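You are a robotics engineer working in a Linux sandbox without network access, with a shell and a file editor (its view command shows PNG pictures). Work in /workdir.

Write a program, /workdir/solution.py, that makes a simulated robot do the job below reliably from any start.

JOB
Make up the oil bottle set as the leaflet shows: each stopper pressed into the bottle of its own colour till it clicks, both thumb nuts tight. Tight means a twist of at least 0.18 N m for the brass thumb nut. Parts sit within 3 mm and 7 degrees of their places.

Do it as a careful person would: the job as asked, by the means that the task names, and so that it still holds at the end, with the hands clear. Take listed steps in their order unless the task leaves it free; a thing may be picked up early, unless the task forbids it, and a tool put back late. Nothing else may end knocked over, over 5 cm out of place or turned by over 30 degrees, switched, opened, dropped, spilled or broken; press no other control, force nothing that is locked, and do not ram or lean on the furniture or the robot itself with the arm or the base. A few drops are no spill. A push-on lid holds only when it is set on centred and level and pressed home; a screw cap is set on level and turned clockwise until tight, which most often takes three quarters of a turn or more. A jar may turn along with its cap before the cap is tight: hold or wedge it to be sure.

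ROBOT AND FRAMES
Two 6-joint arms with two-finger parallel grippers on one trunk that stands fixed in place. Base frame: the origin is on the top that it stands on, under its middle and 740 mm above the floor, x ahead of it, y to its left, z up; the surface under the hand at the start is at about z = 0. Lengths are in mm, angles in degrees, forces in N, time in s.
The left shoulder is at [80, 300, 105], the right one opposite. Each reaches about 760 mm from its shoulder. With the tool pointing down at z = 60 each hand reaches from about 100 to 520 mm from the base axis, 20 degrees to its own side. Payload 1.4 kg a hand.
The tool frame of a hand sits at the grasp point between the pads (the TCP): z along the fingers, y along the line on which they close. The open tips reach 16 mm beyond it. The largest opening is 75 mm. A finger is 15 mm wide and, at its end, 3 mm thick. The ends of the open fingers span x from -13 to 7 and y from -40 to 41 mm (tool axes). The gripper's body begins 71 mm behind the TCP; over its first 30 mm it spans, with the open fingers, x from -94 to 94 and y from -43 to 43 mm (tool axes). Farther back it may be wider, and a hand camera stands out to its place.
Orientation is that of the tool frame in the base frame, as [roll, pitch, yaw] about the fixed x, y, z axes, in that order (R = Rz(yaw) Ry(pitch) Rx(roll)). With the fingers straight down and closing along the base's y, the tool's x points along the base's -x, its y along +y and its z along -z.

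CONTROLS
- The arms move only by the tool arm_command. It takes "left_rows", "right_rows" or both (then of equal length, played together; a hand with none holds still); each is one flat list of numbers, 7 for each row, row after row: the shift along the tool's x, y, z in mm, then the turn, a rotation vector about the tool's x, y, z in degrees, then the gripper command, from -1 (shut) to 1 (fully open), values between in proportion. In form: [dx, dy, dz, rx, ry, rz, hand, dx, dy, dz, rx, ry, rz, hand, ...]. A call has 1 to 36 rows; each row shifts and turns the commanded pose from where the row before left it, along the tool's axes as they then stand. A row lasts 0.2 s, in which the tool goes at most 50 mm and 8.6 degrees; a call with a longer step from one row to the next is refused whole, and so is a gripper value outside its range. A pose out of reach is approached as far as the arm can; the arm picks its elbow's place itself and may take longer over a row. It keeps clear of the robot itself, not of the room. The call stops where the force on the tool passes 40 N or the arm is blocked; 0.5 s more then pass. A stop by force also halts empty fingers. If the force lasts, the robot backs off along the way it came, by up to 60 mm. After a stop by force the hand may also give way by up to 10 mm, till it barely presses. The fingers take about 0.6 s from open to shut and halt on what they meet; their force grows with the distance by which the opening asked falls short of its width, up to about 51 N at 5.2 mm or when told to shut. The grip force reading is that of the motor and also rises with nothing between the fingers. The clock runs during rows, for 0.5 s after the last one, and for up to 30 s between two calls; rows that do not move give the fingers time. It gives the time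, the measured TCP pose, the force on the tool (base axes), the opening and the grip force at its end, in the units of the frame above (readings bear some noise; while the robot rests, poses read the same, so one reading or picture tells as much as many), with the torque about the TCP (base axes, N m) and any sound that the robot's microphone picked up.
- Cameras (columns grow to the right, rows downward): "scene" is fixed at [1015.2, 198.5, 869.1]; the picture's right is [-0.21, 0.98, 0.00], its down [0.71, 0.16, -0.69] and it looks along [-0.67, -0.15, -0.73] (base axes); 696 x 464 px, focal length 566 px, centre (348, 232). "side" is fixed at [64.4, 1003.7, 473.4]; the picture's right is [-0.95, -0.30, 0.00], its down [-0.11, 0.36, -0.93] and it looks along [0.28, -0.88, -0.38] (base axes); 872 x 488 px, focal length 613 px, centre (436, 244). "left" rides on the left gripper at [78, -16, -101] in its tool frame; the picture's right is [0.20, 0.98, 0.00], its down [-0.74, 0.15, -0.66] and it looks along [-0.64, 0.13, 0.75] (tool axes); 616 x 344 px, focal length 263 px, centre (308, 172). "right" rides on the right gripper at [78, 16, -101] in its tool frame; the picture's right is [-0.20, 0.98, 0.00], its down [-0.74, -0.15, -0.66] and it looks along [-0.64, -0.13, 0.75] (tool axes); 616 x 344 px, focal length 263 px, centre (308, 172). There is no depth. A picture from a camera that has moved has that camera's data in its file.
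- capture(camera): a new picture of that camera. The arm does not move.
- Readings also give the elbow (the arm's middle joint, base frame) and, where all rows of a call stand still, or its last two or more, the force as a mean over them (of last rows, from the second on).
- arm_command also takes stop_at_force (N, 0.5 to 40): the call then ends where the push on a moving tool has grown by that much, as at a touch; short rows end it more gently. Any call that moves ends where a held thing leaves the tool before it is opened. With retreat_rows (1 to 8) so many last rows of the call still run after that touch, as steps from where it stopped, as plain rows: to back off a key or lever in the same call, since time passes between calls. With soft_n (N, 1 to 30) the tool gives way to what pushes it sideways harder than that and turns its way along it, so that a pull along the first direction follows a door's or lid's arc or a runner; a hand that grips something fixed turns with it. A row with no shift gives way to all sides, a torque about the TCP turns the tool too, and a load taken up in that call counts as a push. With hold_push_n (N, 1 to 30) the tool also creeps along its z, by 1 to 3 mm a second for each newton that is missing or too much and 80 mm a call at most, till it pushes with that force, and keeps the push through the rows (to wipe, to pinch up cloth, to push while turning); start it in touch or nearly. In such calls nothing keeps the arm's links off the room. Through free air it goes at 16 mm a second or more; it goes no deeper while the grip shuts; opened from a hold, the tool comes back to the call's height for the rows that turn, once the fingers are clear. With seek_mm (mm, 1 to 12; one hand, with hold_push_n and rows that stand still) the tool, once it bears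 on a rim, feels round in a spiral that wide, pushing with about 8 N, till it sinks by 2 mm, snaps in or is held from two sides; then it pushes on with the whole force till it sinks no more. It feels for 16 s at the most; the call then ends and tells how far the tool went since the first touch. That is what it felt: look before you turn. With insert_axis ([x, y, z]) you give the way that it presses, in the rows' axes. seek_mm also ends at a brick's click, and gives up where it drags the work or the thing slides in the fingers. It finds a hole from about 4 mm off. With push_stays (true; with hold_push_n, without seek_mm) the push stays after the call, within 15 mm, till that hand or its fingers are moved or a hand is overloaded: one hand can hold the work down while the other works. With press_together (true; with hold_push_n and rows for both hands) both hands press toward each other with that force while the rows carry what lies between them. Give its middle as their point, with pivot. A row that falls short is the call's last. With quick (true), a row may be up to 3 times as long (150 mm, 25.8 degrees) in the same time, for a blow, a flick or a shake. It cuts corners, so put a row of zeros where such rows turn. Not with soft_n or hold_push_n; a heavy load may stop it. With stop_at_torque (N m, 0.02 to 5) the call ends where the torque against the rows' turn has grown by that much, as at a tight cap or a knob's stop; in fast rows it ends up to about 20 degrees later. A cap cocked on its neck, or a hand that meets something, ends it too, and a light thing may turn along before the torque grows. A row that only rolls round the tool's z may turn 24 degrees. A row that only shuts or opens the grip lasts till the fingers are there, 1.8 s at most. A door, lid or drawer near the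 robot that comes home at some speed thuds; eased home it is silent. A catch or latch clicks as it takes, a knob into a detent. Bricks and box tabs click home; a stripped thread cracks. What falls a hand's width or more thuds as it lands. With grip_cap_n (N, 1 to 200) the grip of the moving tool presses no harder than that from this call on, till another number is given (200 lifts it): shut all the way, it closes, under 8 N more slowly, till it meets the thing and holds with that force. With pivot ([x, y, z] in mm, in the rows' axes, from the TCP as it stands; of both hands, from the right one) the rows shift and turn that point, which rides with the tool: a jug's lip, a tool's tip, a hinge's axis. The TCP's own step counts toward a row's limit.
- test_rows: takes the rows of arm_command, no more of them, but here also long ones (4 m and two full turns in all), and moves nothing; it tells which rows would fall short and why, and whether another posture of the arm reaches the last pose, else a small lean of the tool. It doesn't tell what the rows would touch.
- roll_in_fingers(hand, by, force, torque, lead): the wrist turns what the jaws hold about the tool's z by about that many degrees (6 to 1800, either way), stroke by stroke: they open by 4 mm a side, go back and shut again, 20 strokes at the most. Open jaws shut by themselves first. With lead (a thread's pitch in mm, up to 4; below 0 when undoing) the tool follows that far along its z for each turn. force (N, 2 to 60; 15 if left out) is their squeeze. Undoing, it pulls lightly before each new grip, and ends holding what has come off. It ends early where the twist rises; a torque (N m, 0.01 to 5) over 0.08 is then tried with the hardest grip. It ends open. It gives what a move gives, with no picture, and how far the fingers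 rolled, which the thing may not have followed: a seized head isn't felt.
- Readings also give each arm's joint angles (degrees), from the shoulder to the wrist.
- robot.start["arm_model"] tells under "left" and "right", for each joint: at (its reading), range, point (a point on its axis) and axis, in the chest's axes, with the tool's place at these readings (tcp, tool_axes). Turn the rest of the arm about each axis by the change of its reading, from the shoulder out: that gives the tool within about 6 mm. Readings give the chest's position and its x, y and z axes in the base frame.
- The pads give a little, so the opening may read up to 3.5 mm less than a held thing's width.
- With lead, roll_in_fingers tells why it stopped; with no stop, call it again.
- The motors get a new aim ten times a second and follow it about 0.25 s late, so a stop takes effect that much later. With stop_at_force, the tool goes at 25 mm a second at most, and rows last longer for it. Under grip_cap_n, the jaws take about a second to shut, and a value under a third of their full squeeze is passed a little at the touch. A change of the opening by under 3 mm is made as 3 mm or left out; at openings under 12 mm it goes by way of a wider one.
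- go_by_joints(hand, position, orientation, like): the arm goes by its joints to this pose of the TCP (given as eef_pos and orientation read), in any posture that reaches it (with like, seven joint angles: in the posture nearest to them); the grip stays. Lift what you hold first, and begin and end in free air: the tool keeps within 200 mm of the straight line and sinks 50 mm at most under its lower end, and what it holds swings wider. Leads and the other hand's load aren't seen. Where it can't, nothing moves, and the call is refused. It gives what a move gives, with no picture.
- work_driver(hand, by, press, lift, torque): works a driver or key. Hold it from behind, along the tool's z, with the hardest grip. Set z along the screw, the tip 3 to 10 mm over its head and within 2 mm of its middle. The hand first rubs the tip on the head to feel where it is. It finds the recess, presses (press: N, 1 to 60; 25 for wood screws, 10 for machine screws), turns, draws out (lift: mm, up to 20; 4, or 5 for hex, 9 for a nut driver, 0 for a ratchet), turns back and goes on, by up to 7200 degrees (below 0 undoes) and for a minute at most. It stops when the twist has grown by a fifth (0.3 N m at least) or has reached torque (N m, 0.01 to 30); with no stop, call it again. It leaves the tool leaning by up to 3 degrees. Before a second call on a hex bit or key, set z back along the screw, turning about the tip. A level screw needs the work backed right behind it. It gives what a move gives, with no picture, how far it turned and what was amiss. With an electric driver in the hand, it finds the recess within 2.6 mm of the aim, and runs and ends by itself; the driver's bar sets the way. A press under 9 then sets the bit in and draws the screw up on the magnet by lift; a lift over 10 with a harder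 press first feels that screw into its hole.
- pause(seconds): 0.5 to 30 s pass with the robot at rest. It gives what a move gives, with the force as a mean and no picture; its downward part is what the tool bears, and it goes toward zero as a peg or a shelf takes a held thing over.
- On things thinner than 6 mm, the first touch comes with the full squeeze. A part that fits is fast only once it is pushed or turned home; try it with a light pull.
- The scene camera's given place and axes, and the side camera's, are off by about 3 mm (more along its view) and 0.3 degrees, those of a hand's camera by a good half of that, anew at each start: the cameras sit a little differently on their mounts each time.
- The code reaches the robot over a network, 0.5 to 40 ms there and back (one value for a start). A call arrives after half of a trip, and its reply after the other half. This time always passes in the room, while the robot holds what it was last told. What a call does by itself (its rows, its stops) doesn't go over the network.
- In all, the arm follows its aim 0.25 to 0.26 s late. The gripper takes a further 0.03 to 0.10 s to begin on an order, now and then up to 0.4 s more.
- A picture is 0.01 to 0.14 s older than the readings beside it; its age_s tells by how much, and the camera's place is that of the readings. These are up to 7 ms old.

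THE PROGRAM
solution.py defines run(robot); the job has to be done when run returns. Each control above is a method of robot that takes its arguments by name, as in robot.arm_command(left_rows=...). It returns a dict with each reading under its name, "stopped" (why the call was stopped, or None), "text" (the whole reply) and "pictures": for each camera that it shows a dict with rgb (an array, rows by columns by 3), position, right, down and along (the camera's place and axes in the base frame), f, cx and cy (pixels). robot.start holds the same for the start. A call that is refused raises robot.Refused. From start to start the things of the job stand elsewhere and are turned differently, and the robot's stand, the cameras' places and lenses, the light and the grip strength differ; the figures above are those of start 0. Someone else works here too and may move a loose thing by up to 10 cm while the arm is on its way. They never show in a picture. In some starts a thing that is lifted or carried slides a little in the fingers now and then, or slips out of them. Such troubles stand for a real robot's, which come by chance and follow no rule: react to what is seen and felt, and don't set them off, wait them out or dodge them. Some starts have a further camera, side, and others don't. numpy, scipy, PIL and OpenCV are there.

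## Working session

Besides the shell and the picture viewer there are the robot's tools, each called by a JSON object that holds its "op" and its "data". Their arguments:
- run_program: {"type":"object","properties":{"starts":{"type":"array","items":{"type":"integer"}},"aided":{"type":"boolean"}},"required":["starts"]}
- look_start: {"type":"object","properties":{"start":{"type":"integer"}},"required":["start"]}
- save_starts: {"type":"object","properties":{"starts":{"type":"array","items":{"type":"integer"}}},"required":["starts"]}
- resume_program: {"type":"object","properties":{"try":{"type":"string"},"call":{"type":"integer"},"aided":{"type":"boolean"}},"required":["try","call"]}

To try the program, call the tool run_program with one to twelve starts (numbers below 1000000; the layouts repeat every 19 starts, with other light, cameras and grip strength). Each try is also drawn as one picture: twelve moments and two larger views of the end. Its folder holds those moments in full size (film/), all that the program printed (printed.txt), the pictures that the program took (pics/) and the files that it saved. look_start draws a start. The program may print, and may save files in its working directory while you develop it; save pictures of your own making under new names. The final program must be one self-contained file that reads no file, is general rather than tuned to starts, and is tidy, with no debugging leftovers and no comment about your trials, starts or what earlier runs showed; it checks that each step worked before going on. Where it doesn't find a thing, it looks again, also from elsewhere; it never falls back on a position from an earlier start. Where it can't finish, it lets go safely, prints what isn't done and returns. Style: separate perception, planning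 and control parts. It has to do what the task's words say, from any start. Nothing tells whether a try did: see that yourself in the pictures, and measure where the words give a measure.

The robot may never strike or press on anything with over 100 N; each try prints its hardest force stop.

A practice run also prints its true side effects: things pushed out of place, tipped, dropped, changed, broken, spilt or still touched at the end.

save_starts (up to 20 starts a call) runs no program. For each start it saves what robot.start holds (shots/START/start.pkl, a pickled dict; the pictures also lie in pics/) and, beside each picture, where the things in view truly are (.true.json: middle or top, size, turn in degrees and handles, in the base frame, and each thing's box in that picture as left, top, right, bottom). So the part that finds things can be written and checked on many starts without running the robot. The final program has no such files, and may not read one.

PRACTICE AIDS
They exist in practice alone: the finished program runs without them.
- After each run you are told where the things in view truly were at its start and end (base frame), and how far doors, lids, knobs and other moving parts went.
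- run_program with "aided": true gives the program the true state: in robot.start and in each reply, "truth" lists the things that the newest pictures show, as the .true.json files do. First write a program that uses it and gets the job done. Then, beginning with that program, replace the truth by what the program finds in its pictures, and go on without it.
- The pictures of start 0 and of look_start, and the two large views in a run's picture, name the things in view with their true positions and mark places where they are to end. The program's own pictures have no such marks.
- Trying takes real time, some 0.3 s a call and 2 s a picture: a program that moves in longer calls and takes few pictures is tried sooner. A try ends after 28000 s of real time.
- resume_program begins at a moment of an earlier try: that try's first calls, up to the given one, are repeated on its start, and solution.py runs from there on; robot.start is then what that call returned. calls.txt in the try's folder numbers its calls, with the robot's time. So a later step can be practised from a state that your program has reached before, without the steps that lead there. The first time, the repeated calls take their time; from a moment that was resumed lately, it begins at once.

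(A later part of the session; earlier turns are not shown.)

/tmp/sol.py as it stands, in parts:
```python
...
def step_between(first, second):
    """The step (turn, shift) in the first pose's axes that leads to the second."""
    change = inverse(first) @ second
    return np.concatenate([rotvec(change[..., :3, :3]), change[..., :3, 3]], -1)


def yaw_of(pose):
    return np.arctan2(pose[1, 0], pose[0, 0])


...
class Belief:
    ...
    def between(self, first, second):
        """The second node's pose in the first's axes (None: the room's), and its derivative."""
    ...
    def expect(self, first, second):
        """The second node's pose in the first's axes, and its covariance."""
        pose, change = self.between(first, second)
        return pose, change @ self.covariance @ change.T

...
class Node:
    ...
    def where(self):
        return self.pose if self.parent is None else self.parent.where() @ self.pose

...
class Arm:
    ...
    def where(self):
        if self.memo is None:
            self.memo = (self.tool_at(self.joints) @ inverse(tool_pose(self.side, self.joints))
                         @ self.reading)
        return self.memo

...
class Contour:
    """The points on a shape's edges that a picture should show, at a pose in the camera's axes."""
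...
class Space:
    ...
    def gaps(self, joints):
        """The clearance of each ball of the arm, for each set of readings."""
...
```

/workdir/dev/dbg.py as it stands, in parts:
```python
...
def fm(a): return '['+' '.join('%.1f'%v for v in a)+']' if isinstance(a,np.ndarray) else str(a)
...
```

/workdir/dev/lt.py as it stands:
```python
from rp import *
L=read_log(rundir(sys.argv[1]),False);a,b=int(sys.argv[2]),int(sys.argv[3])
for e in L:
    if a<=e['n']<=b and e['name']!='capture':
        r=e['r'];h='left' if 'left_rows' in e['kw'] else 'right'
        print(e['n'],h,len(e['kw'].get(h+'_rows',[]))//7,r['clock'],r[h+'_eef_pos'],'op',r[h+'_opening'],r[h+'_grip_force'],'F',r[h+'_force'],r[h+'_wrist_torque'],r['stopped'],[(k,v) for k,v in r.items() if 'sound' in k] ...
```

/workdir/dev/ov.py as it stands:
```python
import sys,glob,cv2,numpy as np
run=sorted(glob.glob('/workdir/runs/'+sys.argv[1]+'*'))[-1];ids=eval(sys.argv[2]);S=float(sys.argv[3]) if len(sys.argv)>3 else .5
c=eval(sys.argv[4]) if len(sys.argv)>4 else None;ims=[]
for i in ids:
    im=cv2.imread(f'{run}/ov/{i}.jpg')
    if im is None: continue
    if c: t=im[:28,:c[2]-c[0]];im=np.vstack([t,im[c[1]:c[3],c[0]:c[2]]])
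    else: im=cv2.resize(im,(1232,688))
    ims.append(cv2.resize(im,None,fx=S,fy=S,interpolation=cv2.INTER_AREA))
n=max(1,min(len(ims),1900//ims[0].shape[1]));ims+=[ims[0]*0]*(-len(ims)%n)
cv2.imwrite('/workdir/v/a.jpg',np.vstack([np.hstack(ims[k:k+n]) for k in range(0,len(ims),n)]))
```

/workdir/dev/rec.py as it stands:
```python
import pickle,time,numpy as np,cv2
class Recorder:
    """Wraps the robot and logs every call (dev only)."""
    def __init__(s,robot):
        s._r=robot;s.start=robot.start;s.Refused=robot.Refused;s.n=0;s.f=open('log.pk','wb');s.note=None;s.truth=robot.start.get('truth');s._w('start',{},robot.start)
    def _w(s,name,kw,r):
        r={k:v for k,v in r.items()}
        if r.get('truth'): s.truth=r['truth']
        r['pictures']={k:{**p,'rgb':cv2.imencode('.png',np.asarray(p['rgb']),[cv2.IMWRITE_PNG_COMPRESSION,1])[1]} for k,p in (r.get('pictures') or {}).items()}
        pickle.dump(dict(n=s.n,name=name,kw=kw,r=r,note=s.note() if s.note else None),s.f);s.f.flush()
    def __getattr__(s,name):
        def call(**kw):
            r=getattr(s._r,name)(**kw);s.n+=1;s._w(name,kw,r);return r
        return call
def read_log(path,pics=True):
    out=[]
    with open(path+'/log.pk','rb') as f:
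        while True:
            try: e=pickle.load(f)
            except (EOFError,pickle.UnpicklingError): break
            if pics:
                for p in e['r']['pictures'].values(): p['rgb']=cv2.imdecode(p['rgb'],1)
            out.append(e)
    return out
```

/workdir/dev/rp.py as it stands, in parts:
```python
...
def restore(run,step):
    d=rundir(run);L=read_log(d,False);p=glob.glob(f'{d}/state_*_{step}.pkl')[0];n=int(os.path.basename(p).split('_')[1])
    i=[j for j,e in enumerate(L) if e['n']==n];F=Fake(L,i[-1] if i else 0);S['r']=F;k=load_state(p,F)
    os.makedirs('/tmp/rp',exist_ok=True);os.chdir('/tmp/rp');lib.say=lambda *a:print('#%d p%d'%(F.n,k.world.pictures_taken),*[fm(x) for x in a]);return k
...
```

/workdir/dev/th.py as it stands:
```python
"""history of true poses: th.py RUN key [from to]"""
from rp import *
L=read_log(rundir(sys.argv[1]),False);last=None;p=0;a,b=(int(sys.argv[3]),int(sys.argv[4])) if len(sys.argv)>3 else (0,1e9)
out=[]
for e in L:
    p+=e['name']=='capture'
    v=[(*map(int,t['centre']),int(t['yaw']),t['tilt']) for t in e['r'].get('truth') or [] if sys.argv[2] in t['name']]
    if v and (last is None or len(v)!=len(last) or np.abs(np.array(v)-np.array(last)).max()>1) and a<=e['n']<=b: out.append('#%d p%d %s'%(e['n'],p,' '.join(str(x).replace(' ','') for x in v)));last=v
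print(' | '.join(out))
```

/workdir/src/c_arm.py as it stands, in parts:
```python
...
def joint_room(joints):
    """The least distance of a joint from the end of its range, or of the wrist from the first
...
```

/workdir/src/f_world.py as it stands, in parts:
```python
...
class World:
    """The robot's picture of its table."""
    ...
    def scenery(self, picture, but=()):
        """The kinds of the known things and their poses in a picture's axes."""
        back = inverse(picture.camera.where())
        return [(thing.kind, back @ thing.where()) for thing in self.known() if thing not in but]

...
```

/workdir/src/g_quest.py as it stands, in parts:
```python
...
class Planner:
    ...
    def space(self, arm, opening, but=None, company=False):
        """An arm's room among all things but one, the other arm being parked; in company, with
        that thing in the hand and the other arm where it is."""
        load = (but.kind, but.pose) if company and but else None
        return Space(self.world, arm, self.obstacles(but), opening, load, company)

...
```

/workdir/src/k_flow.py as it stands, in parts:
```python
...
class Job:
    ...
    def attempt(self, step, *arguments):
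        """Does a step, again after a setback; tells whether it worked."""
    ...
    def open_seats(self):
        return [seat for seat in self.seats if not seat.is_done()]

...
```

```bash
cd /workdir; grep -E " #(89[0-9]|9[0-3][0-9]) " runs/034_start19/say.txt | grep -v twist | cut -c1-200; python dev/th.py 034_start19 nut 880 940; python dev/lt.py 034_start19 905 932
```

```text
1509 #900 p369 == nut left 4.1 to caddy [82.0 0.0 203.0] hold [27.4 -21.0 102.3 1.3 -4.7 17.4]
1516 #908 p372 gripped nut opening 23.1 off [-0.0 0.1 0.1 -0.3 0.1 -0.9]
1533 #917 p377    miss [-0.2 0.1 -0.4 -0.1 -0.4 30.9] F [0.3 -2.7 1.2]
1537 #920 p378    miss [0.6 -0.0 0.5 -3.6 10.4 6.5] F [0.7 0.4 -0.4]
1540 #922 p379    miss [-0.2 0.5 -0.0 -0.6 0.4 9.5] F [0.0 0.5 0.2]
1544 #924 p380    miss [0.2 0.0 0.1 0.6 1.4 -2.1] F [0.1 -0.9 0.4]
1544 #924 p380   gate 6.2 height -2.1
1546 #926 p381    miss [0.7 -0.2 0.1 0.7 0.9 -1.7] F [-0.3 -0.8 0.7]
1546 #926 p381   down -1.7
1549 #928 p381 heard: thud, thud
1550 #929 p381 heard: thud, thud
1551 #930 p382 released nut False [0.0 0.0 0.0 0.0 0.0 0.0]
1554 #935 p386 SETBACK the nut isn't in its place
#880 p368 (366,-107,205,-156,0) (275,477,8,-100,0) | #882 p368 (366,-107,205,-158,0) (275,477,8,-100,0) | #883 p368 (366,-107,205,-160,0) (275,477,8,-100,0) | #885 p368 (366,-107,205,-163,0) (275,477,8,-100,0) | #887 p368 (366,-107,205,-165,0) (275,477,8,-100,0) | #889 p368 (366,-107,205,-167,0) (275,477,8,-100,0) | #890 p368 (366,-107,205,-169,0) (275,477,8,-100,0) | #892 p368 (366,-107,205,-171,0) (275,477,8,-100,0) | #908 p372 (366,-107,205,-172,0) (275,477,8,-98,0) | #909 p372 (366,-107,205,-172,0) (275,478,46,-98,0) | #911 p373 (366,-107,205,-172,0) (283,68,191,124,21) | #912 p373 (366,-107,205,-172,0) (217,13,216,98,24) | #914 p374 (366,-107,205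,-172,0) (211,-50,242,121,0) | #918 p377 (366,-107,205,-172,0) (212,-50,221,122,0) | #921 p378 (366,-107,205,-172,0) (203,-45,224,122,1) | #923 p379 (366,-107,205,-172,0) (202,-46,212,122,1) | #928 p381 (366,-107,205,-172,0) (-325,-457,-718,29,69) | #929 p381 (366,-107,205,-172,0) (-616,-331,-728,49,90)
906 left 9 1691.2 [277.9, 473.9, 16.7] op 39.0 0.1 F [0.3, 0.3, 0.2] [0.04, -0.03, -0.04] None [] 
908 left 4 1692.8 [278.4, 474.3, 16.7] op 23.1 50.2 F [-0.2, 0.5, 0.3] [0.02, -0.01, 0.0] None [] 
909 left 10 1695.4 [278.5, 474.9, 54.4] op 23.1 50.6 F [-0.6, -0.5, -1.1] [0.03, -0.03, 0.01] None [] 
911 left 36 1703.3 [280.7, 70.2, 199.4] op 23.1 50.9 F [-2.4, 2.7, -2.9] [-0.01, -0.06, 0.03] None [] 
912 left 13 1706.4 [214.4, 17.0, 225.2] op 23.1 50.7 F [-0.3, 0.0, -2.1] [-0.01, 0.0, -0.01] None [] 
914 left 15 1710.1 [211.6, -42.7, 252.7] op 23.1 51.3 F [0.3, -2.7, 1.2] [0.07, -0.04, 0.0] None [] 
918 left 8 1712.7 [212.1, -43.1, 231.6] op 23.1 50.8 F [-1.8, 4.1, -3.8] [-0.01, 0.01, 0.03] None [] 
919 left 10 1715.2 [211.3, -44.3, 231.3] op 23.1 50.8 F [0.7, 0.4, -0.4] [0.0, 0.01, -0.06] None [] 
921 left 11 1718.1 [202.5, -38.3, 234.6] op 23.1 51.2 F [0.0, 0.5, 0.2] [0.0, -0.03, -0.03] None [] 
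923 left 13 1721.4 [201.4, -39.3, 223.4] op 23.1 51.6 F [0.1, -0.9, 0.4] [0.03, 0.03, 0.0] None [] 
925 left 4 1722.8 [201.6, -39.1, 223.1] op 23.1 50.8 F [-0.3, -0.8, 0.7] [-0.01, -0.02, 0.0] None [] 
927 left 4 1724.3 [201.2, -39.2, 223.2] op 23.1 50.3 F [-0.4, 0.0, -1.0] [-0.04, 0.0, 0.0] None [] 
928 left 4 1725.8 [201.3, -39.2, 223.2] op 33.3 0.1 F [0.0, -0.1, -0.4] [0.01, 0.01, 0.01] None [] 
929 left 11 1728.6 [201.2, -38.8, 266.8] op 33.3 0.0 F [-0.5, 1.0, -0.5] [-0.03, -0.01, 0.0] None [] 
931 left 3 1729.9 [202.5, -33.2, 264.8] op 74.9 0.1 F [-0.9, 1.5, -0.4] [0.01, -0.01, 0.03] None [] 
```

```bash
cd /workdir; python dev/ov.py 034_start19 "[374,375,377,378,379,380]" 0.5
```

```text
(no output)
```

View /workdir/v/a.jpg

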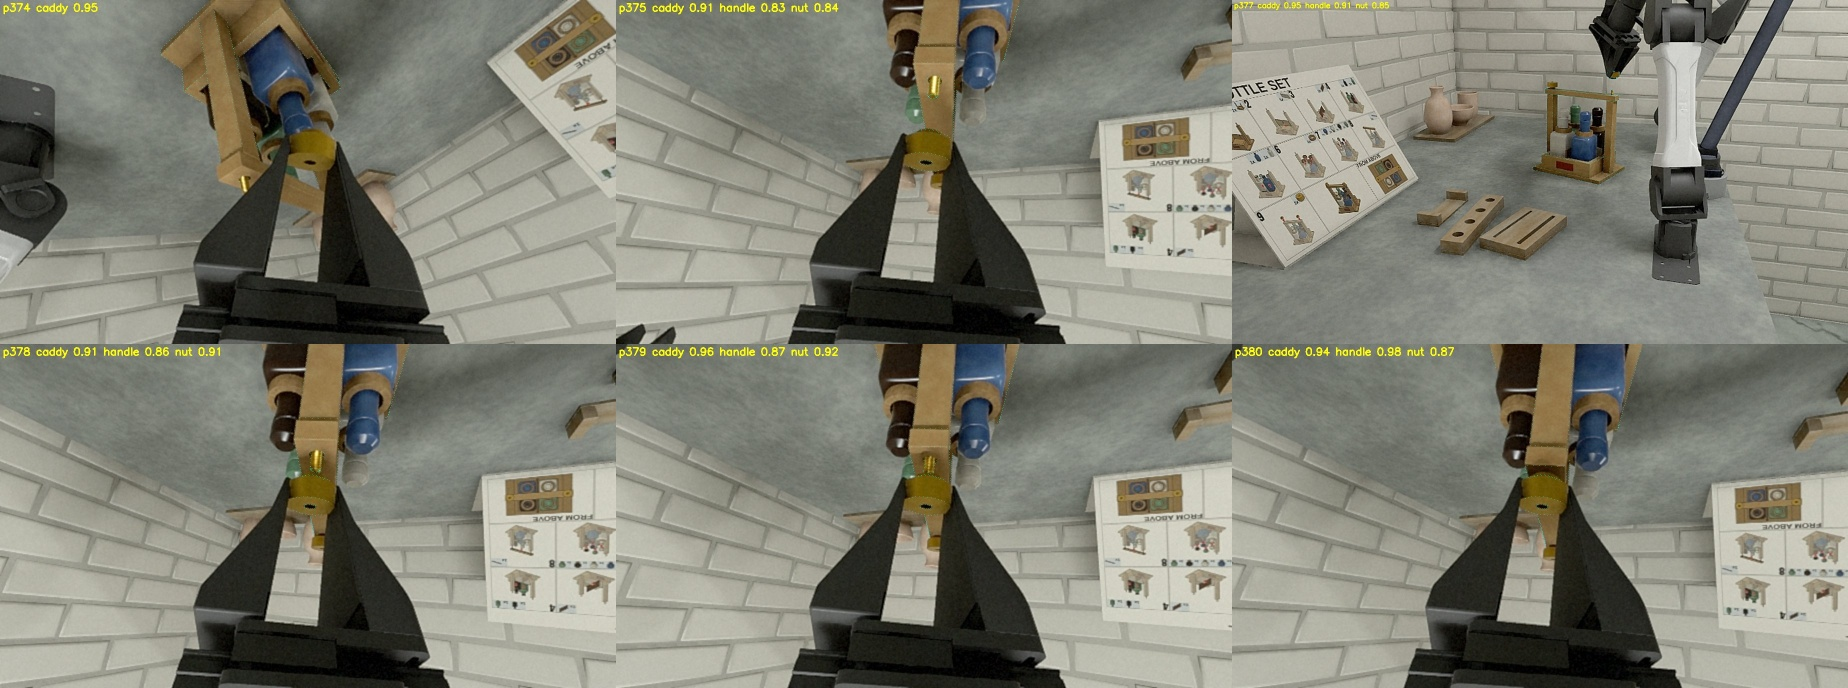

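```bash
cd /workdir; ls runs/034_start19/*.pkl | tr '\n' ' ' | sed 's#runs/034_start19/state_##g'; cat > dev/q2.py <<'E'
"""q2.py RUN step pfrom pto : trace of follow() results"""
from rp import *
k=restore(sys.argv[1],sys.argv[2]);a,b=int(sys.argv[3]),int(sys.argv[4])
_f=World.follow
class Stop(BaseException): pass
def follow(w,p,t,n=(0,3)):
    if w.pictures_taken>b: raise Stop
    if w.pictures_taken<a: return _f(w,p,t,n)
    P,C=w.belief.expect(p.camera,t);W=t.where()
    r=_f(w,p,t,n)
    c=Contour(p,t.kind.shape,P,w.scenery(p,[t]))
    print('   p%d'%w.pictures_taken,t.name,'share %.2f n %d'%(c.share,len(c)),'sd',fm(np.sqrt(np.diag(C))*DEG),('m %.2f len %d sur %.1f'%(r.matched,r.length,r.surprise)) if r else r,'rel step',fm(step_between(P,w.belief.between(p.camera,t)[0])*DEG),'at',fm(t.where()[:3,3]),'%.1f'%(yaw_of(t.where())/RAD))
    return r
World.follow=follow
try:
    for _ in range(3):
        if not k.attempt(k.complete,k.open_seats()[0]): break
except Stop: pass
E
python dev/q2.py 034_start19 16 374 381 | grep -v "^#[0-9]* p[0-9]*$"
```

```text
109_2.pkl 184_3.pkl 216_4.pkl 251_5.pkl 286_6.pkl 31_0.pkl 335_7.pkl 370_8.pkl 418_9.pkl 448_10.pkl 554_11.pkl 592_12.pkl 649_13.pkl 683_14.pkl 70_1.pkl 715_15.pkl 897_16.pkl 9_s.pkl #900 p369 == nut left 4.1 to caddy [82.0 0.0 203.0] hold [27.4 -21.0 102.3 1.3 -4.7 17.4]
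#908 p372 gripped nut opening 23.1 off [-0.0 0.1 0.1 -0.3 0.1 -0.9]
   p374 caddy share 0.48 n 316 sd [0.2 0.2 0.3 1.7 1.8 1.3] m 0.95 len 263 sur 2.9 rel step [0.0 0.1 -0.3 -0.4 0.9 0.7] at [291.8 -78.6 0.7] 160.0
   p375 caddy share 0.12 n 93 sd [0.2 0.2 0.2 1.5 1.7 1.2] m 0.91 len 72 sur 1.8 rel step [0.0 0.1 0.1 -0.5 -1.2 0.5] at [291.9 -78.6 0.7] 160.0
   p375 handle share 0.45 n 83 sd [0.2 0.2 0.2 0.7 0.4 0.6] m 0.83 len 72 sur 1.1 rel step [-0.0 0.0 -0.0 -0.3 0.3 -0.0] at [292.7 -78.3 185.6] 160.1
   p375 nut share 0.62 n 58 sd [0.5 0.6 0.1 0.4 0.8 0.4] m 0.84 len 45 sur 0.4 rel step [-0.2 -0.1 0.0 0.2 -0.5 0.2] at [214.9 -50.4 234.2] -140.4
   p376 caddy share 0.27 n 194 sd [0.0 0.0 0.1 0.4 0.3 0.4] m 0.77 len 81 sur 0.1 rel step [0.0 0.0 -0.0 0.0 0.1 -0.0] at [291.8 -78.6 0.7] 160.0
   p376 handle share 0.44 n 112 sd [0.1 0.1 0.1 0.4 0.3 0.4] m 0.76 len 33 sur 0.6 rel step [0.0 0.0 -0.0 -0.0 0.2 0.1] at [292.6 -78.6 185.6] 160.1
   p376 nut share 0.00 n 0 sd [0.4 0.5 0.2 0.5 0.9 0.7] None rel step [0.0 0.0 0.0 0.0 0.0 0.0] at [214.9 -50.6 234.3] -140.4
   p377 caddy share 0.70 n 400 sd [0.0 0.0 0.1 0.3 0.3 0.1] m 0.95 len 278 sur 0.1 rel step [-0.0 -0.0 -0.0 -0.0 -0.0 -0.0] at [291.8 -78.7 0.7] 160.0
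   p377 handle share 0.88 n 224 sd [0.1 0.1 0.1 0.3 0.3 0.2] m 0.91 len 104 sur 0.0 rel step [0.0 0.0 -0.0 -0.0 0.0 -0.0] at [292.6 -78.6 185.6] 160.1
   p377 nut share 0.72 n 49 sd [0.4 0.5 0.2 0.5 0.9 0.6] m 0.85 len 19 sur 0.3 rel step [-0.1 0.0 -0.0 0.1 -0.3 0.3] at [214.6 -50.4 234.5] -140.4
#917 p377    miss [-0.2 0.1 -0.4 -0.1 -0.4 30.9] F [0.3 -2.7 1.2]
   p378 caddy share 0.10 n 83 sd [0.2 0.2 0.2 1.3 1.3 1.0] m 0.91 len 71 sur 5.4 rel step [0.0 -0.1 -0.4 4.6 0.1 0.1] at [288.5 -77.1 0.7] 159.7
   p378 handle share 0.40 n 76 sd [0.2 0.2 0.2 0.9 0.4 0.8] m 0.86 len 58 sur 2.3 rel step [0.3 -0.3 0.1 0.2 -0.2 2.0] at [289.1 -76.8 187.1] 159.9
   p378 nut share 0.62 n 58 sd [0.4 0.5 0.1 0.3 0.5 0.2] m 0.91 len 45 sur 3.4 rel step [0.9 -0.2 0.0 -2.4 5.8 -2.3] at [221.0 -54.3 210.1] -139.8
#920 p378    miss [0.6 -0.0 0.5 -3.6 10.4 6.5] F [0.7 0.4 -0.4]
   p379 caddy share 0.13 n 109 sd [0.2 0.2 0.2 1.2 0.9 0.9] m 0.96 len 86 sur 0.6 rel step [0.1 0.0 0.1 -0.1 -0.2 0.0] at [288.5 -76.8 0.7] 159.7
   p379 handle share 0.45 n 82 sd [0.6 0.5 0.2 0.9 0.4 0.9] m 0.87 len 58 sur 4.4 rel step [0.4 -0.1 -0.0 -1.1 0.1 0.2] at [289.8 -77.0 187.3] 159.8
   p379 nut share 0.59 n 55 sd [0.7 0.9 0.1 0.6 1.1 0.5] m 0.92 len 43 sur 0.3 rel step [0.2 0.2 -0.0 -0.3 0.6 -0.2] at [212.2 -48.3 213.2] -140.3
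#922 p379    miss [-0.2 0.5 -0.0 -0.6 0.4 9.5] F [0.0 0.5 0.2]
   p380 caddy share 0.12 n 102 sd [0.3 0.3 0.3 1.7 1.7 1.8] m 0.94 len 88 sur 1.0 rel step [0.1 -0.0 -0.1 1.0 0.0 0.5] at [288.1 -76.5 0.7] 159.7
   p380 handle share 0.34 n 64 sd [0.5 0.5 0.2 1.0 0.5 1.0] m 0.98 len 42 sur 0.4 rel step [-0.1 0.2 0.1 -0.5 -0.0 0.0] at [289.9 -77.0 187.2] 159.9
   p380 nut share 0.60 n 56 sd [0.5 0.7 0.1 0.4 0.8 0.4] m 0.87 len 44 sur 0.0 rel step [-0.0 0.1 0.0 -0.1 0.1 -0.1] at [211.6 -49.6 201.6] -140.2
#924 p380    miss [0.2 0.0 0.1 0.6 1.4 -2.1] F [0.1 -0.9 0.4]
#924 p380   gate 6.2 height -2.1
   p381 caddy share 0.13 n 113 sd [0.3 0.3 0.3 1.7 1.6 1.7] m 0.97 len 93 sur 0.4 rel step [0.0 0.0 0.0 0.2 -0.3 -0.1] at [288.2 -76.6 0.7] 159.7
   p381 handle share 0.36 n 66 sd [0.5 0.5 0.2 0.9 0.5 1.0] m 0.85 len 44 sur 0.5 rel step [-0.0 0.1 -0.0 -0.5 0.2 -0.0] at [290.1 -77.1 187.2] 159.9
   p381 nut share 0.60 n 56 sd [0.4 0.6 0.1 0.3 0.5 0.3] m 0.85 len 44 sur 0.0 rel step [0.1 0.0 -0.0 -0.0 0.1 -0.0] at [211.3 -49.3 202.0] -140.2
#926 p381    miss [0.7 -0.2 0.1 0.7 0.9 -1.7] F [-0.3 -0.8 0.7]
#926 p381   down -1.7
#928 p381 heard: thud, thud
#929 p381 heard: thud, thud
```

```bash
cd /workdir; python dev/ov.py 034_start19 "[375,378,379]" 1.3 "(420,0,840,420)"
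```

```text
(no output)
```

View /workdir/v/a.jpg

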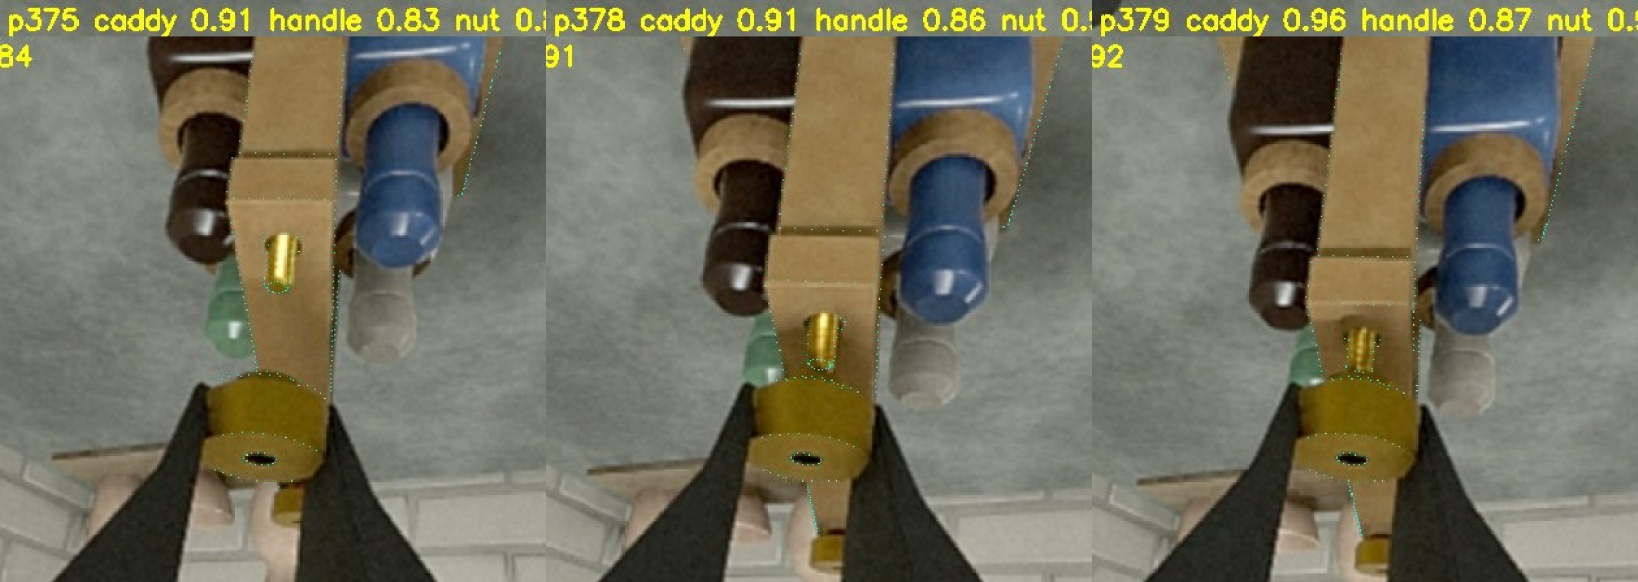

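```bash
cd /workdir; grep -E " #(4[2-9][0-9]|5[0-2][0-9]) " runs/034_start21/say.txt | grep -v "felt\|gate" | cut -c1-150 | head -40; python dev/th.py 034_start21 "black stopper" 420 700 | cut -c1-1500;  python dev/th.py 034_start21 "black oil" 420 700 | cut -c1-600
```

```text
687 #424 p188    miss [-0.9 0.4 0.4 0.5 2.2 57.3] F [0.9 -1.1 -0.2]
690 #427 p189    miss [0.1 -0.2 0.2 -0.0 -0.1 36.9] F [0.2 0.5 0.5]
692 #429 p190    miss [-0.0 -0.1 0.0 -0.4 0.8 25.3] F [-1.3 0.8 -0.3]
694 #431 p191    miss [-0.0 0.0 -0.1 -0.2 0.2 2.4] F [0.0 0.5 0.9]
694 #431 p191   down -1.6
697 #435 p192 released collar 0.88 [0.2 0.0 -0.0 0.2 -0.4 -3.5]
714 #446 p195 == black stopper left 8.8 to black bottle [0.0 0.0 128.0] hold [-81.7 0.0 160.4 -4.3 0.0 12.3]
720 #455 p198 gripped black stopper opening 25.5 off [0.0 0.1 -0.1 -0.7 0.1 0.6]
731 #464 p203    miss [0.0 0.7 0.2 -3.5 0.2 41.5] F [0.6 -0.4 -0.4]
735 #467 p204    miss [-0.1 0.0 -0.0 1.1 0.4 20.5] F [-2.5 0.3 -1.6]
739 #469 p205    miss [1.1 -2.3 0.2 1.7 -0.6 19.1] F [1.1 1.2 2.3]
740 #472 p208    miss [1.2 -2.2 0.3 1.4 -0.5 19.3] F [1.1 1.2 2.3]
749 #474 p209    miss [0.2 -0.1 -0.4 0.4 -1.3 19.6] F [1.3 -0.6 2.4]
751 #476 p210    miss [0.2 -0.0 -0.1 -1.0 -1.1 19.9] F [-0.1 0.5 0.2]
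755 #478 p211    miss [0.0 -1.9 1.1 -0.1 -1.2 21.0] F [0.3 0.1 2.9]
756 #481 p214    miss [0.0 -2.0 1.7 -0.2 -1.0 21.8] F [0.3 0.1 2.9]
765 #483 p215    miss [0.1 0.9 0.2 1.1 0.3 21.5] F [1.1 -0.1 1.2]
768 #485 p216    miss [0.1 0.0 0.4 0.5 0.5 21.6] F [0.2 -0.2 0.6]
772 #487 p217    miss [0.9 -2.4 1.4 1.7 0.1 23.3] F [0.1 0.9 3.4]
773 #490 p220    miss [1.3 -2.3 2.3 1.5 -0.0 23.5] F [0.1 0.9 3.4]
782 #492 p221    miss [-0.3 -0.2 0.1 0.6 0.9 23.8] F [0.0 1.3 0.9]
785 #494 p222    miss [0.5 -0.5 0.1 1.2 -0.3 23.9] F [2.1 -0.5 0.4]
789 #496 p223    miss [0.7 -2.3 1.2 2.2 -0.7 24.3] F [-0.3 1.3 4.6]
791 #499 p226    miss [1.0 -2.3 1.7 2.1 -0.8 24.5] F [-0.3 1.3 4.6]
800 #501 p227    miss [0.5 -0.0 -0.5 3.8 -0.4 26.0] F [-1.0 1.1 3.5]
805 #504 p228    miss [0.6 -0.9 0.4 3.3 2.0 26.4] F [-2.9 0.5 -1.0]
808 #506 p229    miss [0.9 -1.1 0.5 2.8 0.8 26.7] F [1.0 0.3 3.6]
812 #508 p230    miss [0.7 -1.4 0.7 1.9 0.8 27.2] F [-0.4 0.9 -0.1]
816 #510 p231    miss [1.0 -3.3 1.6 3.0 0.6 27.2] F [-0.1 1.1 4.1]
818 #513 p234    miss [1.2 -3.2 2.2 2.8 0.5 27.4] F [-0.1 1.1 4.1]
827 #515 p235    miss [0.3 -1.2 -0.2 0.8 -2.0 27.4] F [0.4 -1.3 4.0]
832 #518 p236    miss [0.2 -1.4 0.6 1.1 -1.0 27.4] F [0.3 0.0 2.5]
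837 #520 p237    miss [-0.1 -3.3 2.1 1.8 -0.8 28.9] F [0.7 0.6 5.9]
838 #523 p240    miss [0.2 -2.9 2.8 2.4 -0.9 29.6] F [0.7 0.6 5.9]
848 #525 p241    miss [-0.0 -1.1 0.9 3.9 -1.0 30.7] F [1.2 0.2 3.5]
848 #525 p241 SETBACK the black stopper doesn't go in
#420 p185 (437,119,14,-123,93) | #456 p198 (436,119,56,-120,93) | #458 p199 (291,38,159,55,12) | #459 p199 (291,37,164,56,13) | #461 p200 (255,2,178,48,4) | #465 p203 (252,0,155,48,4) | #475 p209 (252,2,155,48,4) | #477 p210 (251,0,156,48,4) | #482 p214 (252,0,155,46,3) | #491 p220 (252,-1,155,44,4) | #495 p222 (250,-1,155,44,4) | #500 p226 (252,-4,156,42,4) | #505 p228 (252,-2,155,43,5) | #509 p230 (251,-3,155,43,7) | #514 p234 (250,1,155,41,6) | #519 p236 (250,-2,155,43,8) | #524 p240 (249,-3,155,41,7) | #526 p241 (248,-2,176,40,7) | #531 p245 (299,28,143,71,18) | #534 p247 (254,1,158,55,6) | #538 p250 (251,-2,155,55,7) | #541 p251 (250,-4,155,54,8) | #545 p253 (250,-5,155,54,10) | #550 p257 (252,-3,155,52,8) | #552 p258 (251,-5,155,52,10) | #559 p261 (251,-6,155,52,13) | #564 p265 (254,-3,154,49,11) | #569 p267 (251,-6,154,50,11) | #573 p269 (251,-7,154,50,13) | #578 p273 (254,-5,154,48,11) | #583 p275 (252,-7,154,49,11) | #587 p277 (251,-8,154,50,13) | #592 p281 (252,-8,155,48,11) | #599 p284 (252,-8,154,48,13) | #606 p289 (255,-5,154,47,11) | #608 p290 (252,-8,154,48,13) | #615 p293 (253,-9,154,49,16) | #620 p297 (252,-9,154,47,12) | #622 p298 (253,-9,188,46,12) | #627 p302 (308,13,122,46,6) | #636 p310 (297,27,130,55,4) | #641 p314 (301,16,134,62,12) | #647 p319 (287,22,139,53,2) | #652 p323 (357,65,129,-95,79) | #653 p323 (297,124,43,-80,62) | #655 p324 (297,125,13,-83,64) | #658 p325 (296,133,13,59,93) | #659 p325 (296,133,14,53,93)
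#420 p185 (255,1,74,131,0) | #477 p210 (254,-1,75,131,1) | #482 p214 (255,1,74,131,0) | #495 p222 (254,-1,74,131,1) | #538 p250 (253,-2,75,129,1) | #559 p261 (253,-4,75,129,2) | #564 p265 (255,-3,74,129,0) | #569 p267 (253,-4,75,130,2) | #578 p273 (255,-4,74,129,0) | #583 p275 (254,-5,75,130,2) | #606 p289 (255,-4,74,129,0) | #608 p290 (253,-6,75,129,2) | #622 p298 (255,-4,74,129,0)
```

```bash
cd /workdir; python dev/ov.py 034_start21 "[203,204,205,209,229,241]" 0.5; grep -c . runs/034_start21/say.txt; python dev/q2.py 034_start21 10 199 210 | grep -v "^#[0-9]* p[0-9]*$" | cut -c1-200
```

```text
229
#446 p195 == black stopper left 8.8 to black bottle [0.0 0.0 128.0] hold [-81.7 0.0 160.4 -4.3 0.0 12.3]
#455 p198 gripped black stopper opening 25.5 off [0.0 0.1 -0.1 -0.7 0.1 0.6]
   p199 rest share 0.25 n 58 sd [0.2 0.2 0.2 1.2 1.1 1.1] m 0.88 len 52 sur 1.7 rel step [-0.0 -0.2 -0.0 1.1 0.2 0.2] at [493.0 301.7 -0.0] 93.2
   p199 block share 0.29 n 112 sd [0.1 0.1 0.2 0.5 0.6 0.4] m 0.83 len 110 sur 0.7 rel step [-0.1 -0.0 0.0 0.1 -0.2 -0.2] at [414.5 299.7 -0.0] 90.0
   p199 black stopper share 0.59 n 33 sd [0.8 2.0 0.1 1.3 0.5 1.2] m 0.97 len 31 sur 1.0 rel step [-0.2 -0.0 0.0 -0.5 0.3 -0.8] at [433.7 117.4 56.8] -32.9
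   p200 caddy share 0.46 n 346 sd [0.2 0.3 0.2 1.5 1.4 1.3] m 0.89 len 283 sur 4.7 rel step [0.1 0.2 0.2 -1.2 2.0 -0.4] at [212.8 2.6 0.6] -50.3
   p200 black bottle share 0.69 n 152 sd [0.2 0.2 0.5 0.4 0.4 0.3] m 0.70 len 96 sur 0.3 rel step [0.0 0.0 -0.0 0.1 -0.1 -0.0] at [253.5 3.7 10.2] 131.6
   p201 caddy share 0.56 n 400 sd [0.2 0.2 0.2 1.0 1.0 0.8] m 0.89 len 314 sur 1.7 rel step [-0.0 -0.0 -0.1 -0.0 -0.8 -0.5] at [212.8 2.6 0.6] -50.3
   p201 black bottle share 0.29 n 65 sd [0.2 0.2 0.4 0.3 0.4 0.3] m 0.77 len 29 sur 1.7 rel step [0.3 0.4 0.1 0.6 2.5 -0.1] at [251.2 2.6 10.1] 131.6
   p201 black stopper share 0.57 n 32 sd [0.8 1.4 0.1 0.2 0.2 0.6] m 0.82 len 30 sur 0.2 rel step [0.2 -0.1 -0.0 -0.1 0.1 0.1] at [254.9 1.0 179.3] -123.3
   p202 caddy share 0.66 n 400 sd [0.0 0.0 0.1 0.3 0.2 0.4] m 0.90 len 192 sur 0.0 rel step [0.0 -0.0 0.0 -0.0 -0.0 -0.0] at [212.7 2.6 0.6] -50.3
   p202 black bottle share 0.76 n 158 sd [0.3 0.5 0.9 0.9 0.7 1.3] m 0.84 len 34 sur 0.7 rel step [-0.0 0.1 -0.0 -0.1 -0.3 -0.3] at [251.5 2.7 9.8] 131.6
   p202 black stopper share 0.87 n 67 sd [0.7 1.4 0.1 0.4 0.4 0.7] False rel step [0.0 0.0 0.0 0.0 0.0 0.0] at [255.0 1.1 179.2] -123.3
   p203 caddy share 0.37 n 255 sd [0.0 0.0 0.1 0.6 0.2 0.2] m 0.72 len 87 sur 0.0 rel step [-0.0 0.0 0.0 -0.0 -0.0 0.0] at [212.8 2.6 0.6] -50.3
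   p203 black bottle share 0.12 n 27 sd [0.3 0.4 0.9 1.0 0.7 1.1] None rel step [0.0 0.0 0.0 0.0 0.0 0.0] at [251.5 2.7 9.8] 131.6
   p203 black stopper share 0.00 n 0 sd [0.7 1.4 0.1 0.5 0.6 0.6] None rel step [0.0 0.0 0.0 0.0 0.0 0.0] at [255.0 1.1 179.2] -123.3
#464 p203    miss [0.0 0.7 0.2 -3.5 0.2 41.5] F [0.6 -0.4 -0.4]
   p204 caddy share 0.53 n 398 sd [0.2 0.2 0.1 0.9 0.8 0.7] m 0.93 len 330 sur 8.1 rel step [0.1 0.0 0.1 0.1 2.1 0.1] at [212.8 2.7 0.6] -50.3
   p204 black bottle share 0.33 n 73 sd [0.3 0.4 0.9 0.9 0.7 1.1] m 0.84 len 30 sur 3.0 rel step [0.0 0.2 -0.0 0.1 -0.3 -0.3] at [251.6 2.8 9.4] 131.6
   p204 black stopper share 0.57 n 32 sd [0.7 1.4 0.1 0.2 0.2 0.6] m 0.85 len 30 sur 0.4 rel step [0.1 -0.0 -0.0 -0.1 0.0 0.2] at [252.2 -1.8 157.8] -123.5
#467 p204    miss [-0.1 0.0 -0.0 1.1 0.4 20.5] F [-2.5 0.3 -1.6]
   p205 caddy share 0.49 n 369 sd [0.3 0.3 0.3 1.3 1.3 1.6] m 0.91 len 318 sur 1.9 rel step [0.1 -0.0 -0.1 -0.1 -0.7 -0.8] at [212.8 2.6 0.6] -50.3
   p205 black bottle share 0.26 n 58 sd [0.2 0.3 0.9 0.7 0.5 1.0] m 0.56 len 31 sur 1.8 rel step [0.1 -0.1 -0.0 0.1 0.5 -0.1] at [251.3 2.7 9.4] 131.6
   p205 black stopper share 0.57 n 32 sd [0.7 1.3 0.1 0.1 0.1 0.5] m 0.97 len 30 sur 0.2 rel step [0.1 0.1 -0.0 -0.1 0.0 0.1] at [251.1 -1.8 156.4] -123.2
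#469 p205    miss [1.1 -2.3 0.2 1.7 -0.6 19.1] F [1.1 1.2 2.3]
   p206 caddy share 0.50 n 375 sd [0.1 0.1 0.1 0.2 0.2 0.2] m 0.92 len 319 sur 0.1 rel step [0.0 -0.0 -0.0 -0.0 0.1 -0.0] at [212.8 2.7 0.6] -50.3
   p206 black bottle share 0.26 n 58 sd [0.2 0.3 0.9 0.5 0.4 1.0] m 0.61 len 31 sur 0.7 rel step [-0.0 -0.0 -0.0 0.0 0.2 -0.1] at [251.1 2.6 9.2] 131.5
   p206 black stopper share 0.57 n 32 sd [0.7 1.2 0.1 0.1 0.1 0.5] m 1.00 len 30 sur 0.1 rel step [0.1 0.1 -0.0 -0.0 0.0 0.0] at [251.2 -1.8 156.4] -123.2
   p207 caddy share 0.65 n 400 sd [0.0 0.0 0.1 0.3 0.2 0.4] m 0.93 len 187 sur 0.0 rel step [0.0 -0.0 -0.0 -0.0 -0.0 0.0] at [212.7 2.7 0.6] -50.3
   p207 black bottle share 0.67 n 140 sd [0.2 0.2 0.8 0.5 0.4 1.0] m 0.75 len 28 sur 0.0 rel step [0.0 0.0 -0.0 0.0 -0.1 -0.0] at [251.1 2.7 9.2] 131.5
   p207 black stopper share 0.88 n 70 sd [0.7 1.1 0.1 0.3 0.4 0.6] False rel step [0.0 0.0 0.0 0.0 0.0 0.0] at [251.2 -1.7 156.4] -123.2
   p208 caddy share 0.37 n 256 sd [0.0 0.0 0.1 0.6 0.2 0.2] m 0.75 len 88 sur 0.0 rel step [-0.0 0.0 0.0 -0.0 -0.0 0.0] at [212.7 2.7 0.6] -50.3
   p208 black bottle share 0.12 n 27 sd [0.2 0.2 0.8 0.8 0.4 0.9] None rel step [0.0 0.0 0.0 0.0 0.0 0.0] at [251.1 2.7 9.2] 131.5
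   p208 black stopper share 0.00 n 0 sd [0.7 1.1 0.1 0.4 0.6 0.5] None rel step [0.0 0.0 0.0 0.0 0.0 0.0] at [251.2 -1.7 156.4] -123.2
#472 p208    miss [1.2 -2.2 0.3 1.4 -0.5 19.3] F [1.1 1.2 2.3]
   p209 caddy share 0.53 n 400 sd [0.3 0.3 0.3 1.3 1.3 1.6] m 0.91 len 329 sur 3.3 rel step [0.0 0.0 0.2 -0.2 1.6 -0.0] at [212.7 2.7 0.6] -50.3
   p209 black bottle share 0.26 n 57 sd [0.2 0.3 0.8 0.5 0.4 0.9] m 0.78 len 28 sur 0.5 rel step [0.0 0.1 0.1 -0.0 0.1 -0.1] at [251.1 2.6 9.1] 131.6
   p209 black stopper share 0.57 n 32 sd [0.7 1.1 0.1 0.1 0.1 0.4] m 0.95 len 30 sur 0.0 rel step [0.0 -0.0 -0.0 -0.0 0.0 0.0] at [251.0 -0.4 156.7] -123.8
#474 p209    miss [0.2 -0.1 -0.4 0.4 -1.3 19.6] F [1.3 -0.6 2.4]
#474 p209   felt
#474 p209   gate 16 height 19.6
   p210 caddy share 0.54 n 400 sd [0.1 0.1 0.1 0.3 0.3 0.3] m 0.89 len 330 sur 2.2 rel step [-0.1 0.0 -0.0 -0.1 -0.4 0.2] at [212.7 2.7 0.6] -50.3
   p210 black bottle share 0.22 n 47 sd [0.2 0.2 0.8 0.5 0.3 0.9] m 0.84 len 24 sur 0.7 rel step [0.0 0.0 -0.0 -0.1 0.2 -0.0] at [251.1 2.5 9.1] 131.6
   p210 black stopper share 0.57 n 32 sd [0.7 1.1 0.1 0.1 0.1 0.4] m 0.81 len 30 sur 0.0 rel step [0.1 0.0 -0.0 -0.0 0.0 0.0] at [251.9 0.6 156.9] -123.6
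#476 p210    miss [0.2 -0.0 -0.1 -1.0 -1.1 19.9] F [-0.1 0.5 0.2]
```

View /workdir/v/a.jpg

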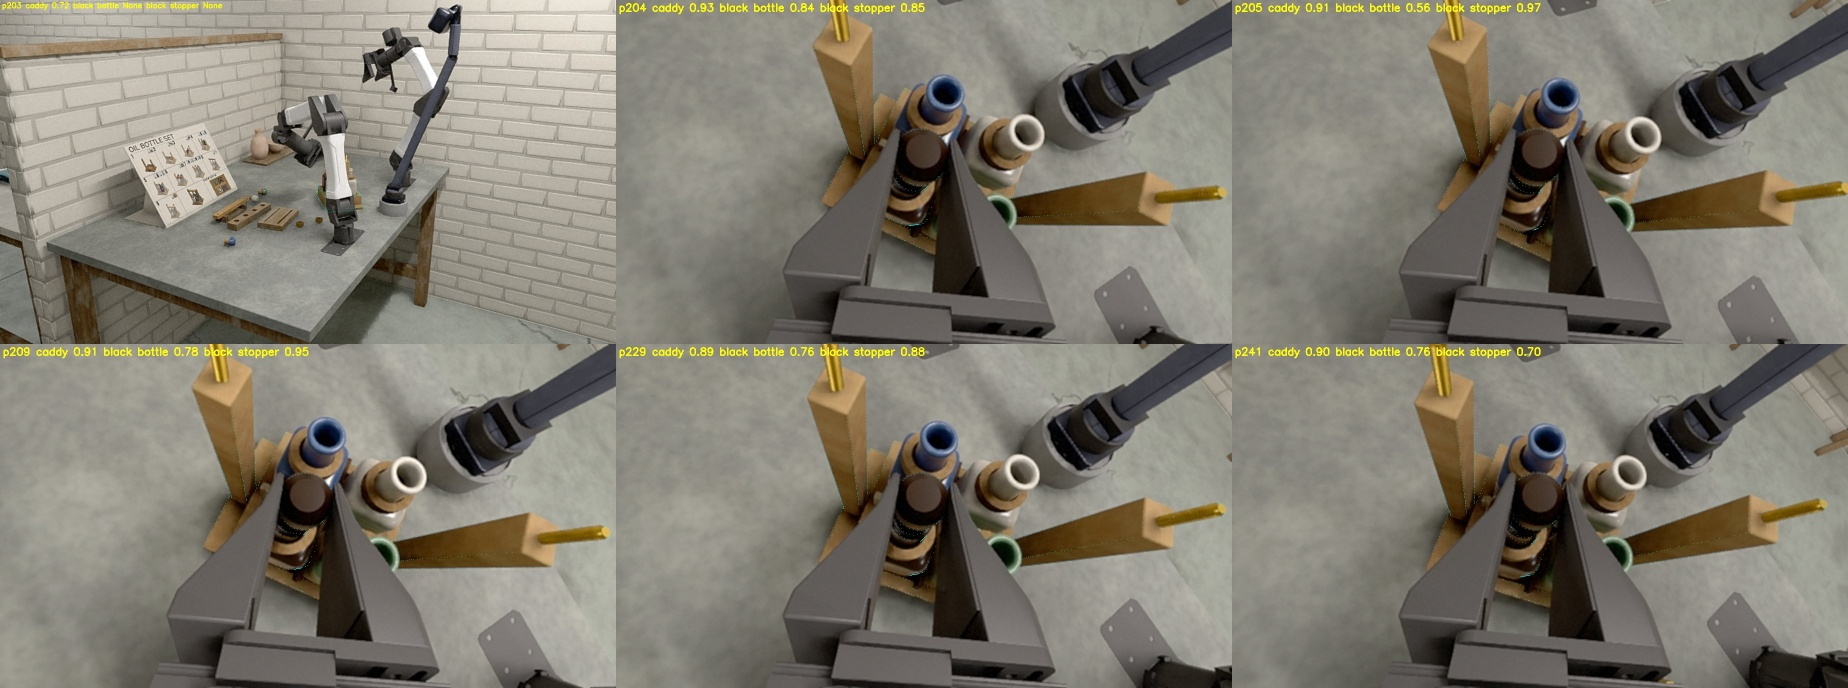

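```bash
cd /workdir; grep -E " #(32[0-9]|33[0-9]|34[0-6]) " runs/034_start23/say.txt | cut -c1-170; python dev/lt.py 034_start23 330 347 | cut -c1-120; cat > dev/q3.py <<'E'
from rp import *
k=restore(sys.argv[1],sys.argv[2])
_fw=lib.find_way
class Stop(BaseException): pass
def fw(space,a,b):
    r=_fw(space,a,b)
    if r is None:
        print('NOWAY',fm(a/RAD),fm(b/RAD),'room',joint_room(np.array([a,b]))/RAD)
        g=space.gaps(np.array([a,b]))
        for x in g: o=np.argsort(x)[:4];print([(int(i)-LINK_COUNT,round(x[i],1)) for i in o],len(x)-LINK_COUNT)
        pickle.dump((a,b),open('/tmp/ab.pk','wb'));S['space']=space;S['ab']=a,b
        raise Stop
    return r
lib.find_way=fw
try:
    for _ in range(3):
        if not k.attempt(k.complete,k.open_seats()[0]): break
except Stop: pass
E
python dev/q3.py 034_start23 9 | tail -5; for f in runs/03[034]*/say.txt; do grep -E "==|felt|gate" $f | awk '$4=="=="{n=$5" "$6} $4=="felt"{f=1} $4=="gate"{ if(f||p){printf "%s g%s %s%s; ",n,$5,(f?"feel":"align"),($7<$5-3?"+":"-")}; p=f&&($7>=$5-3); f=0}'; echo; done | cut -c1-700
```

```text
539 #320 p138 gripped collar opening 37.4 off [-0.4 0.3 0.0 -1.1 -0.9 0.1]
559 #329 p143    miss [-0.4 1.7 1.0 -4.7 -6.6 63.2] F [2.2 1.1 1.9]
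565 #332 p144    miss [-0.4 0.5 -0.1 -1.0 -1.9 41.0] F [-1.6 -1.2 -1.7]
569 #334 p145    miss [-0.5 0.4 0.2 -0.6 -1.4 40.7] F [-0.2 -1.4 -0.9]
573 #336 p146    miss [-0.3 0.8 -0.1 0.3 -0.1 23.6] F [1.7 1.8 0.2]
573 #336 p146   gate 33.5 height 23.6
578 #338 p147    miss [0.0 0.5 -0.1 -0.6 -0.8 4.2] F [-1.6 -1.8 0.2]
578 #338 p147   down 0.2
583 #342 p148 released collar 0.89 [0.0 -0.1 -0.0 -0.8 -0.9 -0.5]
587 #344 p149 == collar right 6.6 to white bottle [0.0 0.0 94.5] hold [-23.5 9.7 133.3 -1.3 1.3 15.4]
588 #345 p149 SETBACK no free way for the right arm
330 right 9 629.7 [352.4, 14.3, 161.3] op 37.4 58.7 F [4.3, 2.5, 2.0] [-0.02, 0.08, 0.02] None [] 
331 right 10 632.2 [351.3, 14.6, 162.5] op 37.4 59.1 F [-1.6, -1.2, -1.7] [0.01, 0.01, 0.03] None [] 
333 right 10 635.0 [351.9, 13.6, 162.1] op 37.4 59.3 F [-0.2, -1.4, -0.9] [-0.01, 0.0, -0.01] None [] 
335 right 14 638.5 [352.1, 14.0, 145.4] op 37.4 59.1 F [1.7, 1.8, 0.2] [-0.01, 0.03, 0.01] None [] 
337 right 10 641.2 [352.0, 15.8, 127.1] op 37.4 59.0 F [-1.6, -1.8, 0.2] [0.02, -0.03, 0.03] None [] 
339 right 4 642.8 [351.8, 15.9, 128.5] op 37.4 58.5 F [-1.0, -1.5, 0.0] [0.03, 0.03, -0.02] None [] 
340 right 4 644.1 [351.5, 16.3, 128.6] op 47.2 0.1 F [-1.5, -0.4, -1.4] [0.02, -0.01, 0.0] None [] 
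341 right 11 646.9 [351.1, 15.8, 175.3] op 47.2 0.0 F [-1.3, -0.4, -0.4] [0.01, -0.01, -0.03] None [] 
343 right 32 654.1 [526.1, -99.6, 68.1] op 74.9 0.0 F [-1.3, 0.2, 0.1] [0.02, 0.02, -0.01] None [] 
345 right 4 655.9 [525.6, -100.1, 64.1] op 52.1 0.2 F [0.8, 0.9, 0.1] [0.0, 0.03, -0.03] None [] 
#344 p149 == collar right 6.6 to white bottle [0.0 0.0 94.5] hold [-23.5 9.7 133.3 -1.3 1.3 15.4]
#345 p149
NOWAY [24.4 nan nan nan -2.0 5.8] [33.9 64.3 -63.5 -5.5 -21.7 103.6] room [-515.66    2.54]
[(73, np.float64(nan)), (65, np.float64(nan)), (66, np.float64(nan)), (67, np.float64(nan))] 114
[(46, np.float64(30.6)), (42, np.float64(30.8)), (45, np.float64(31.8)), (41, np.float64(32.0))] 114

black stopper g16 feel-; black stopper g16 feel+; 
collar right g33.5 feel-; collar right g33.5 align+; 
black bottle g56 feel-; black bottle g56 feel-; black bottle g56 feel-; black bottle g56 feel-; black bottle g56 align+; collar right g33.5 feel-; collar right g33.5 feel-; collar right g33.5 align+; black stopper g16 feel-; black stopper g16 feel-; black stopper g16 align+; 
collar right g33.5 feel-; collar right g33.5 feel-; collar right g33.5 align+; black stopper g16 feel-; black stopper g16 align+; 
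dark divider g36 feel+; green bottle g36 feel+; black stopper g16 feel-; black stopper g16 feel-; black stopper g16 feel-; black stopper g16 feel-; black stopper g16 feel-; black stopper g16 feel-; black stopper g16 feel-; black stopper g16 feel-; black stopper g16 feel-; black stopper g16 feel-; black stopper g16 feel-; black stopper g16 feel-; 
```

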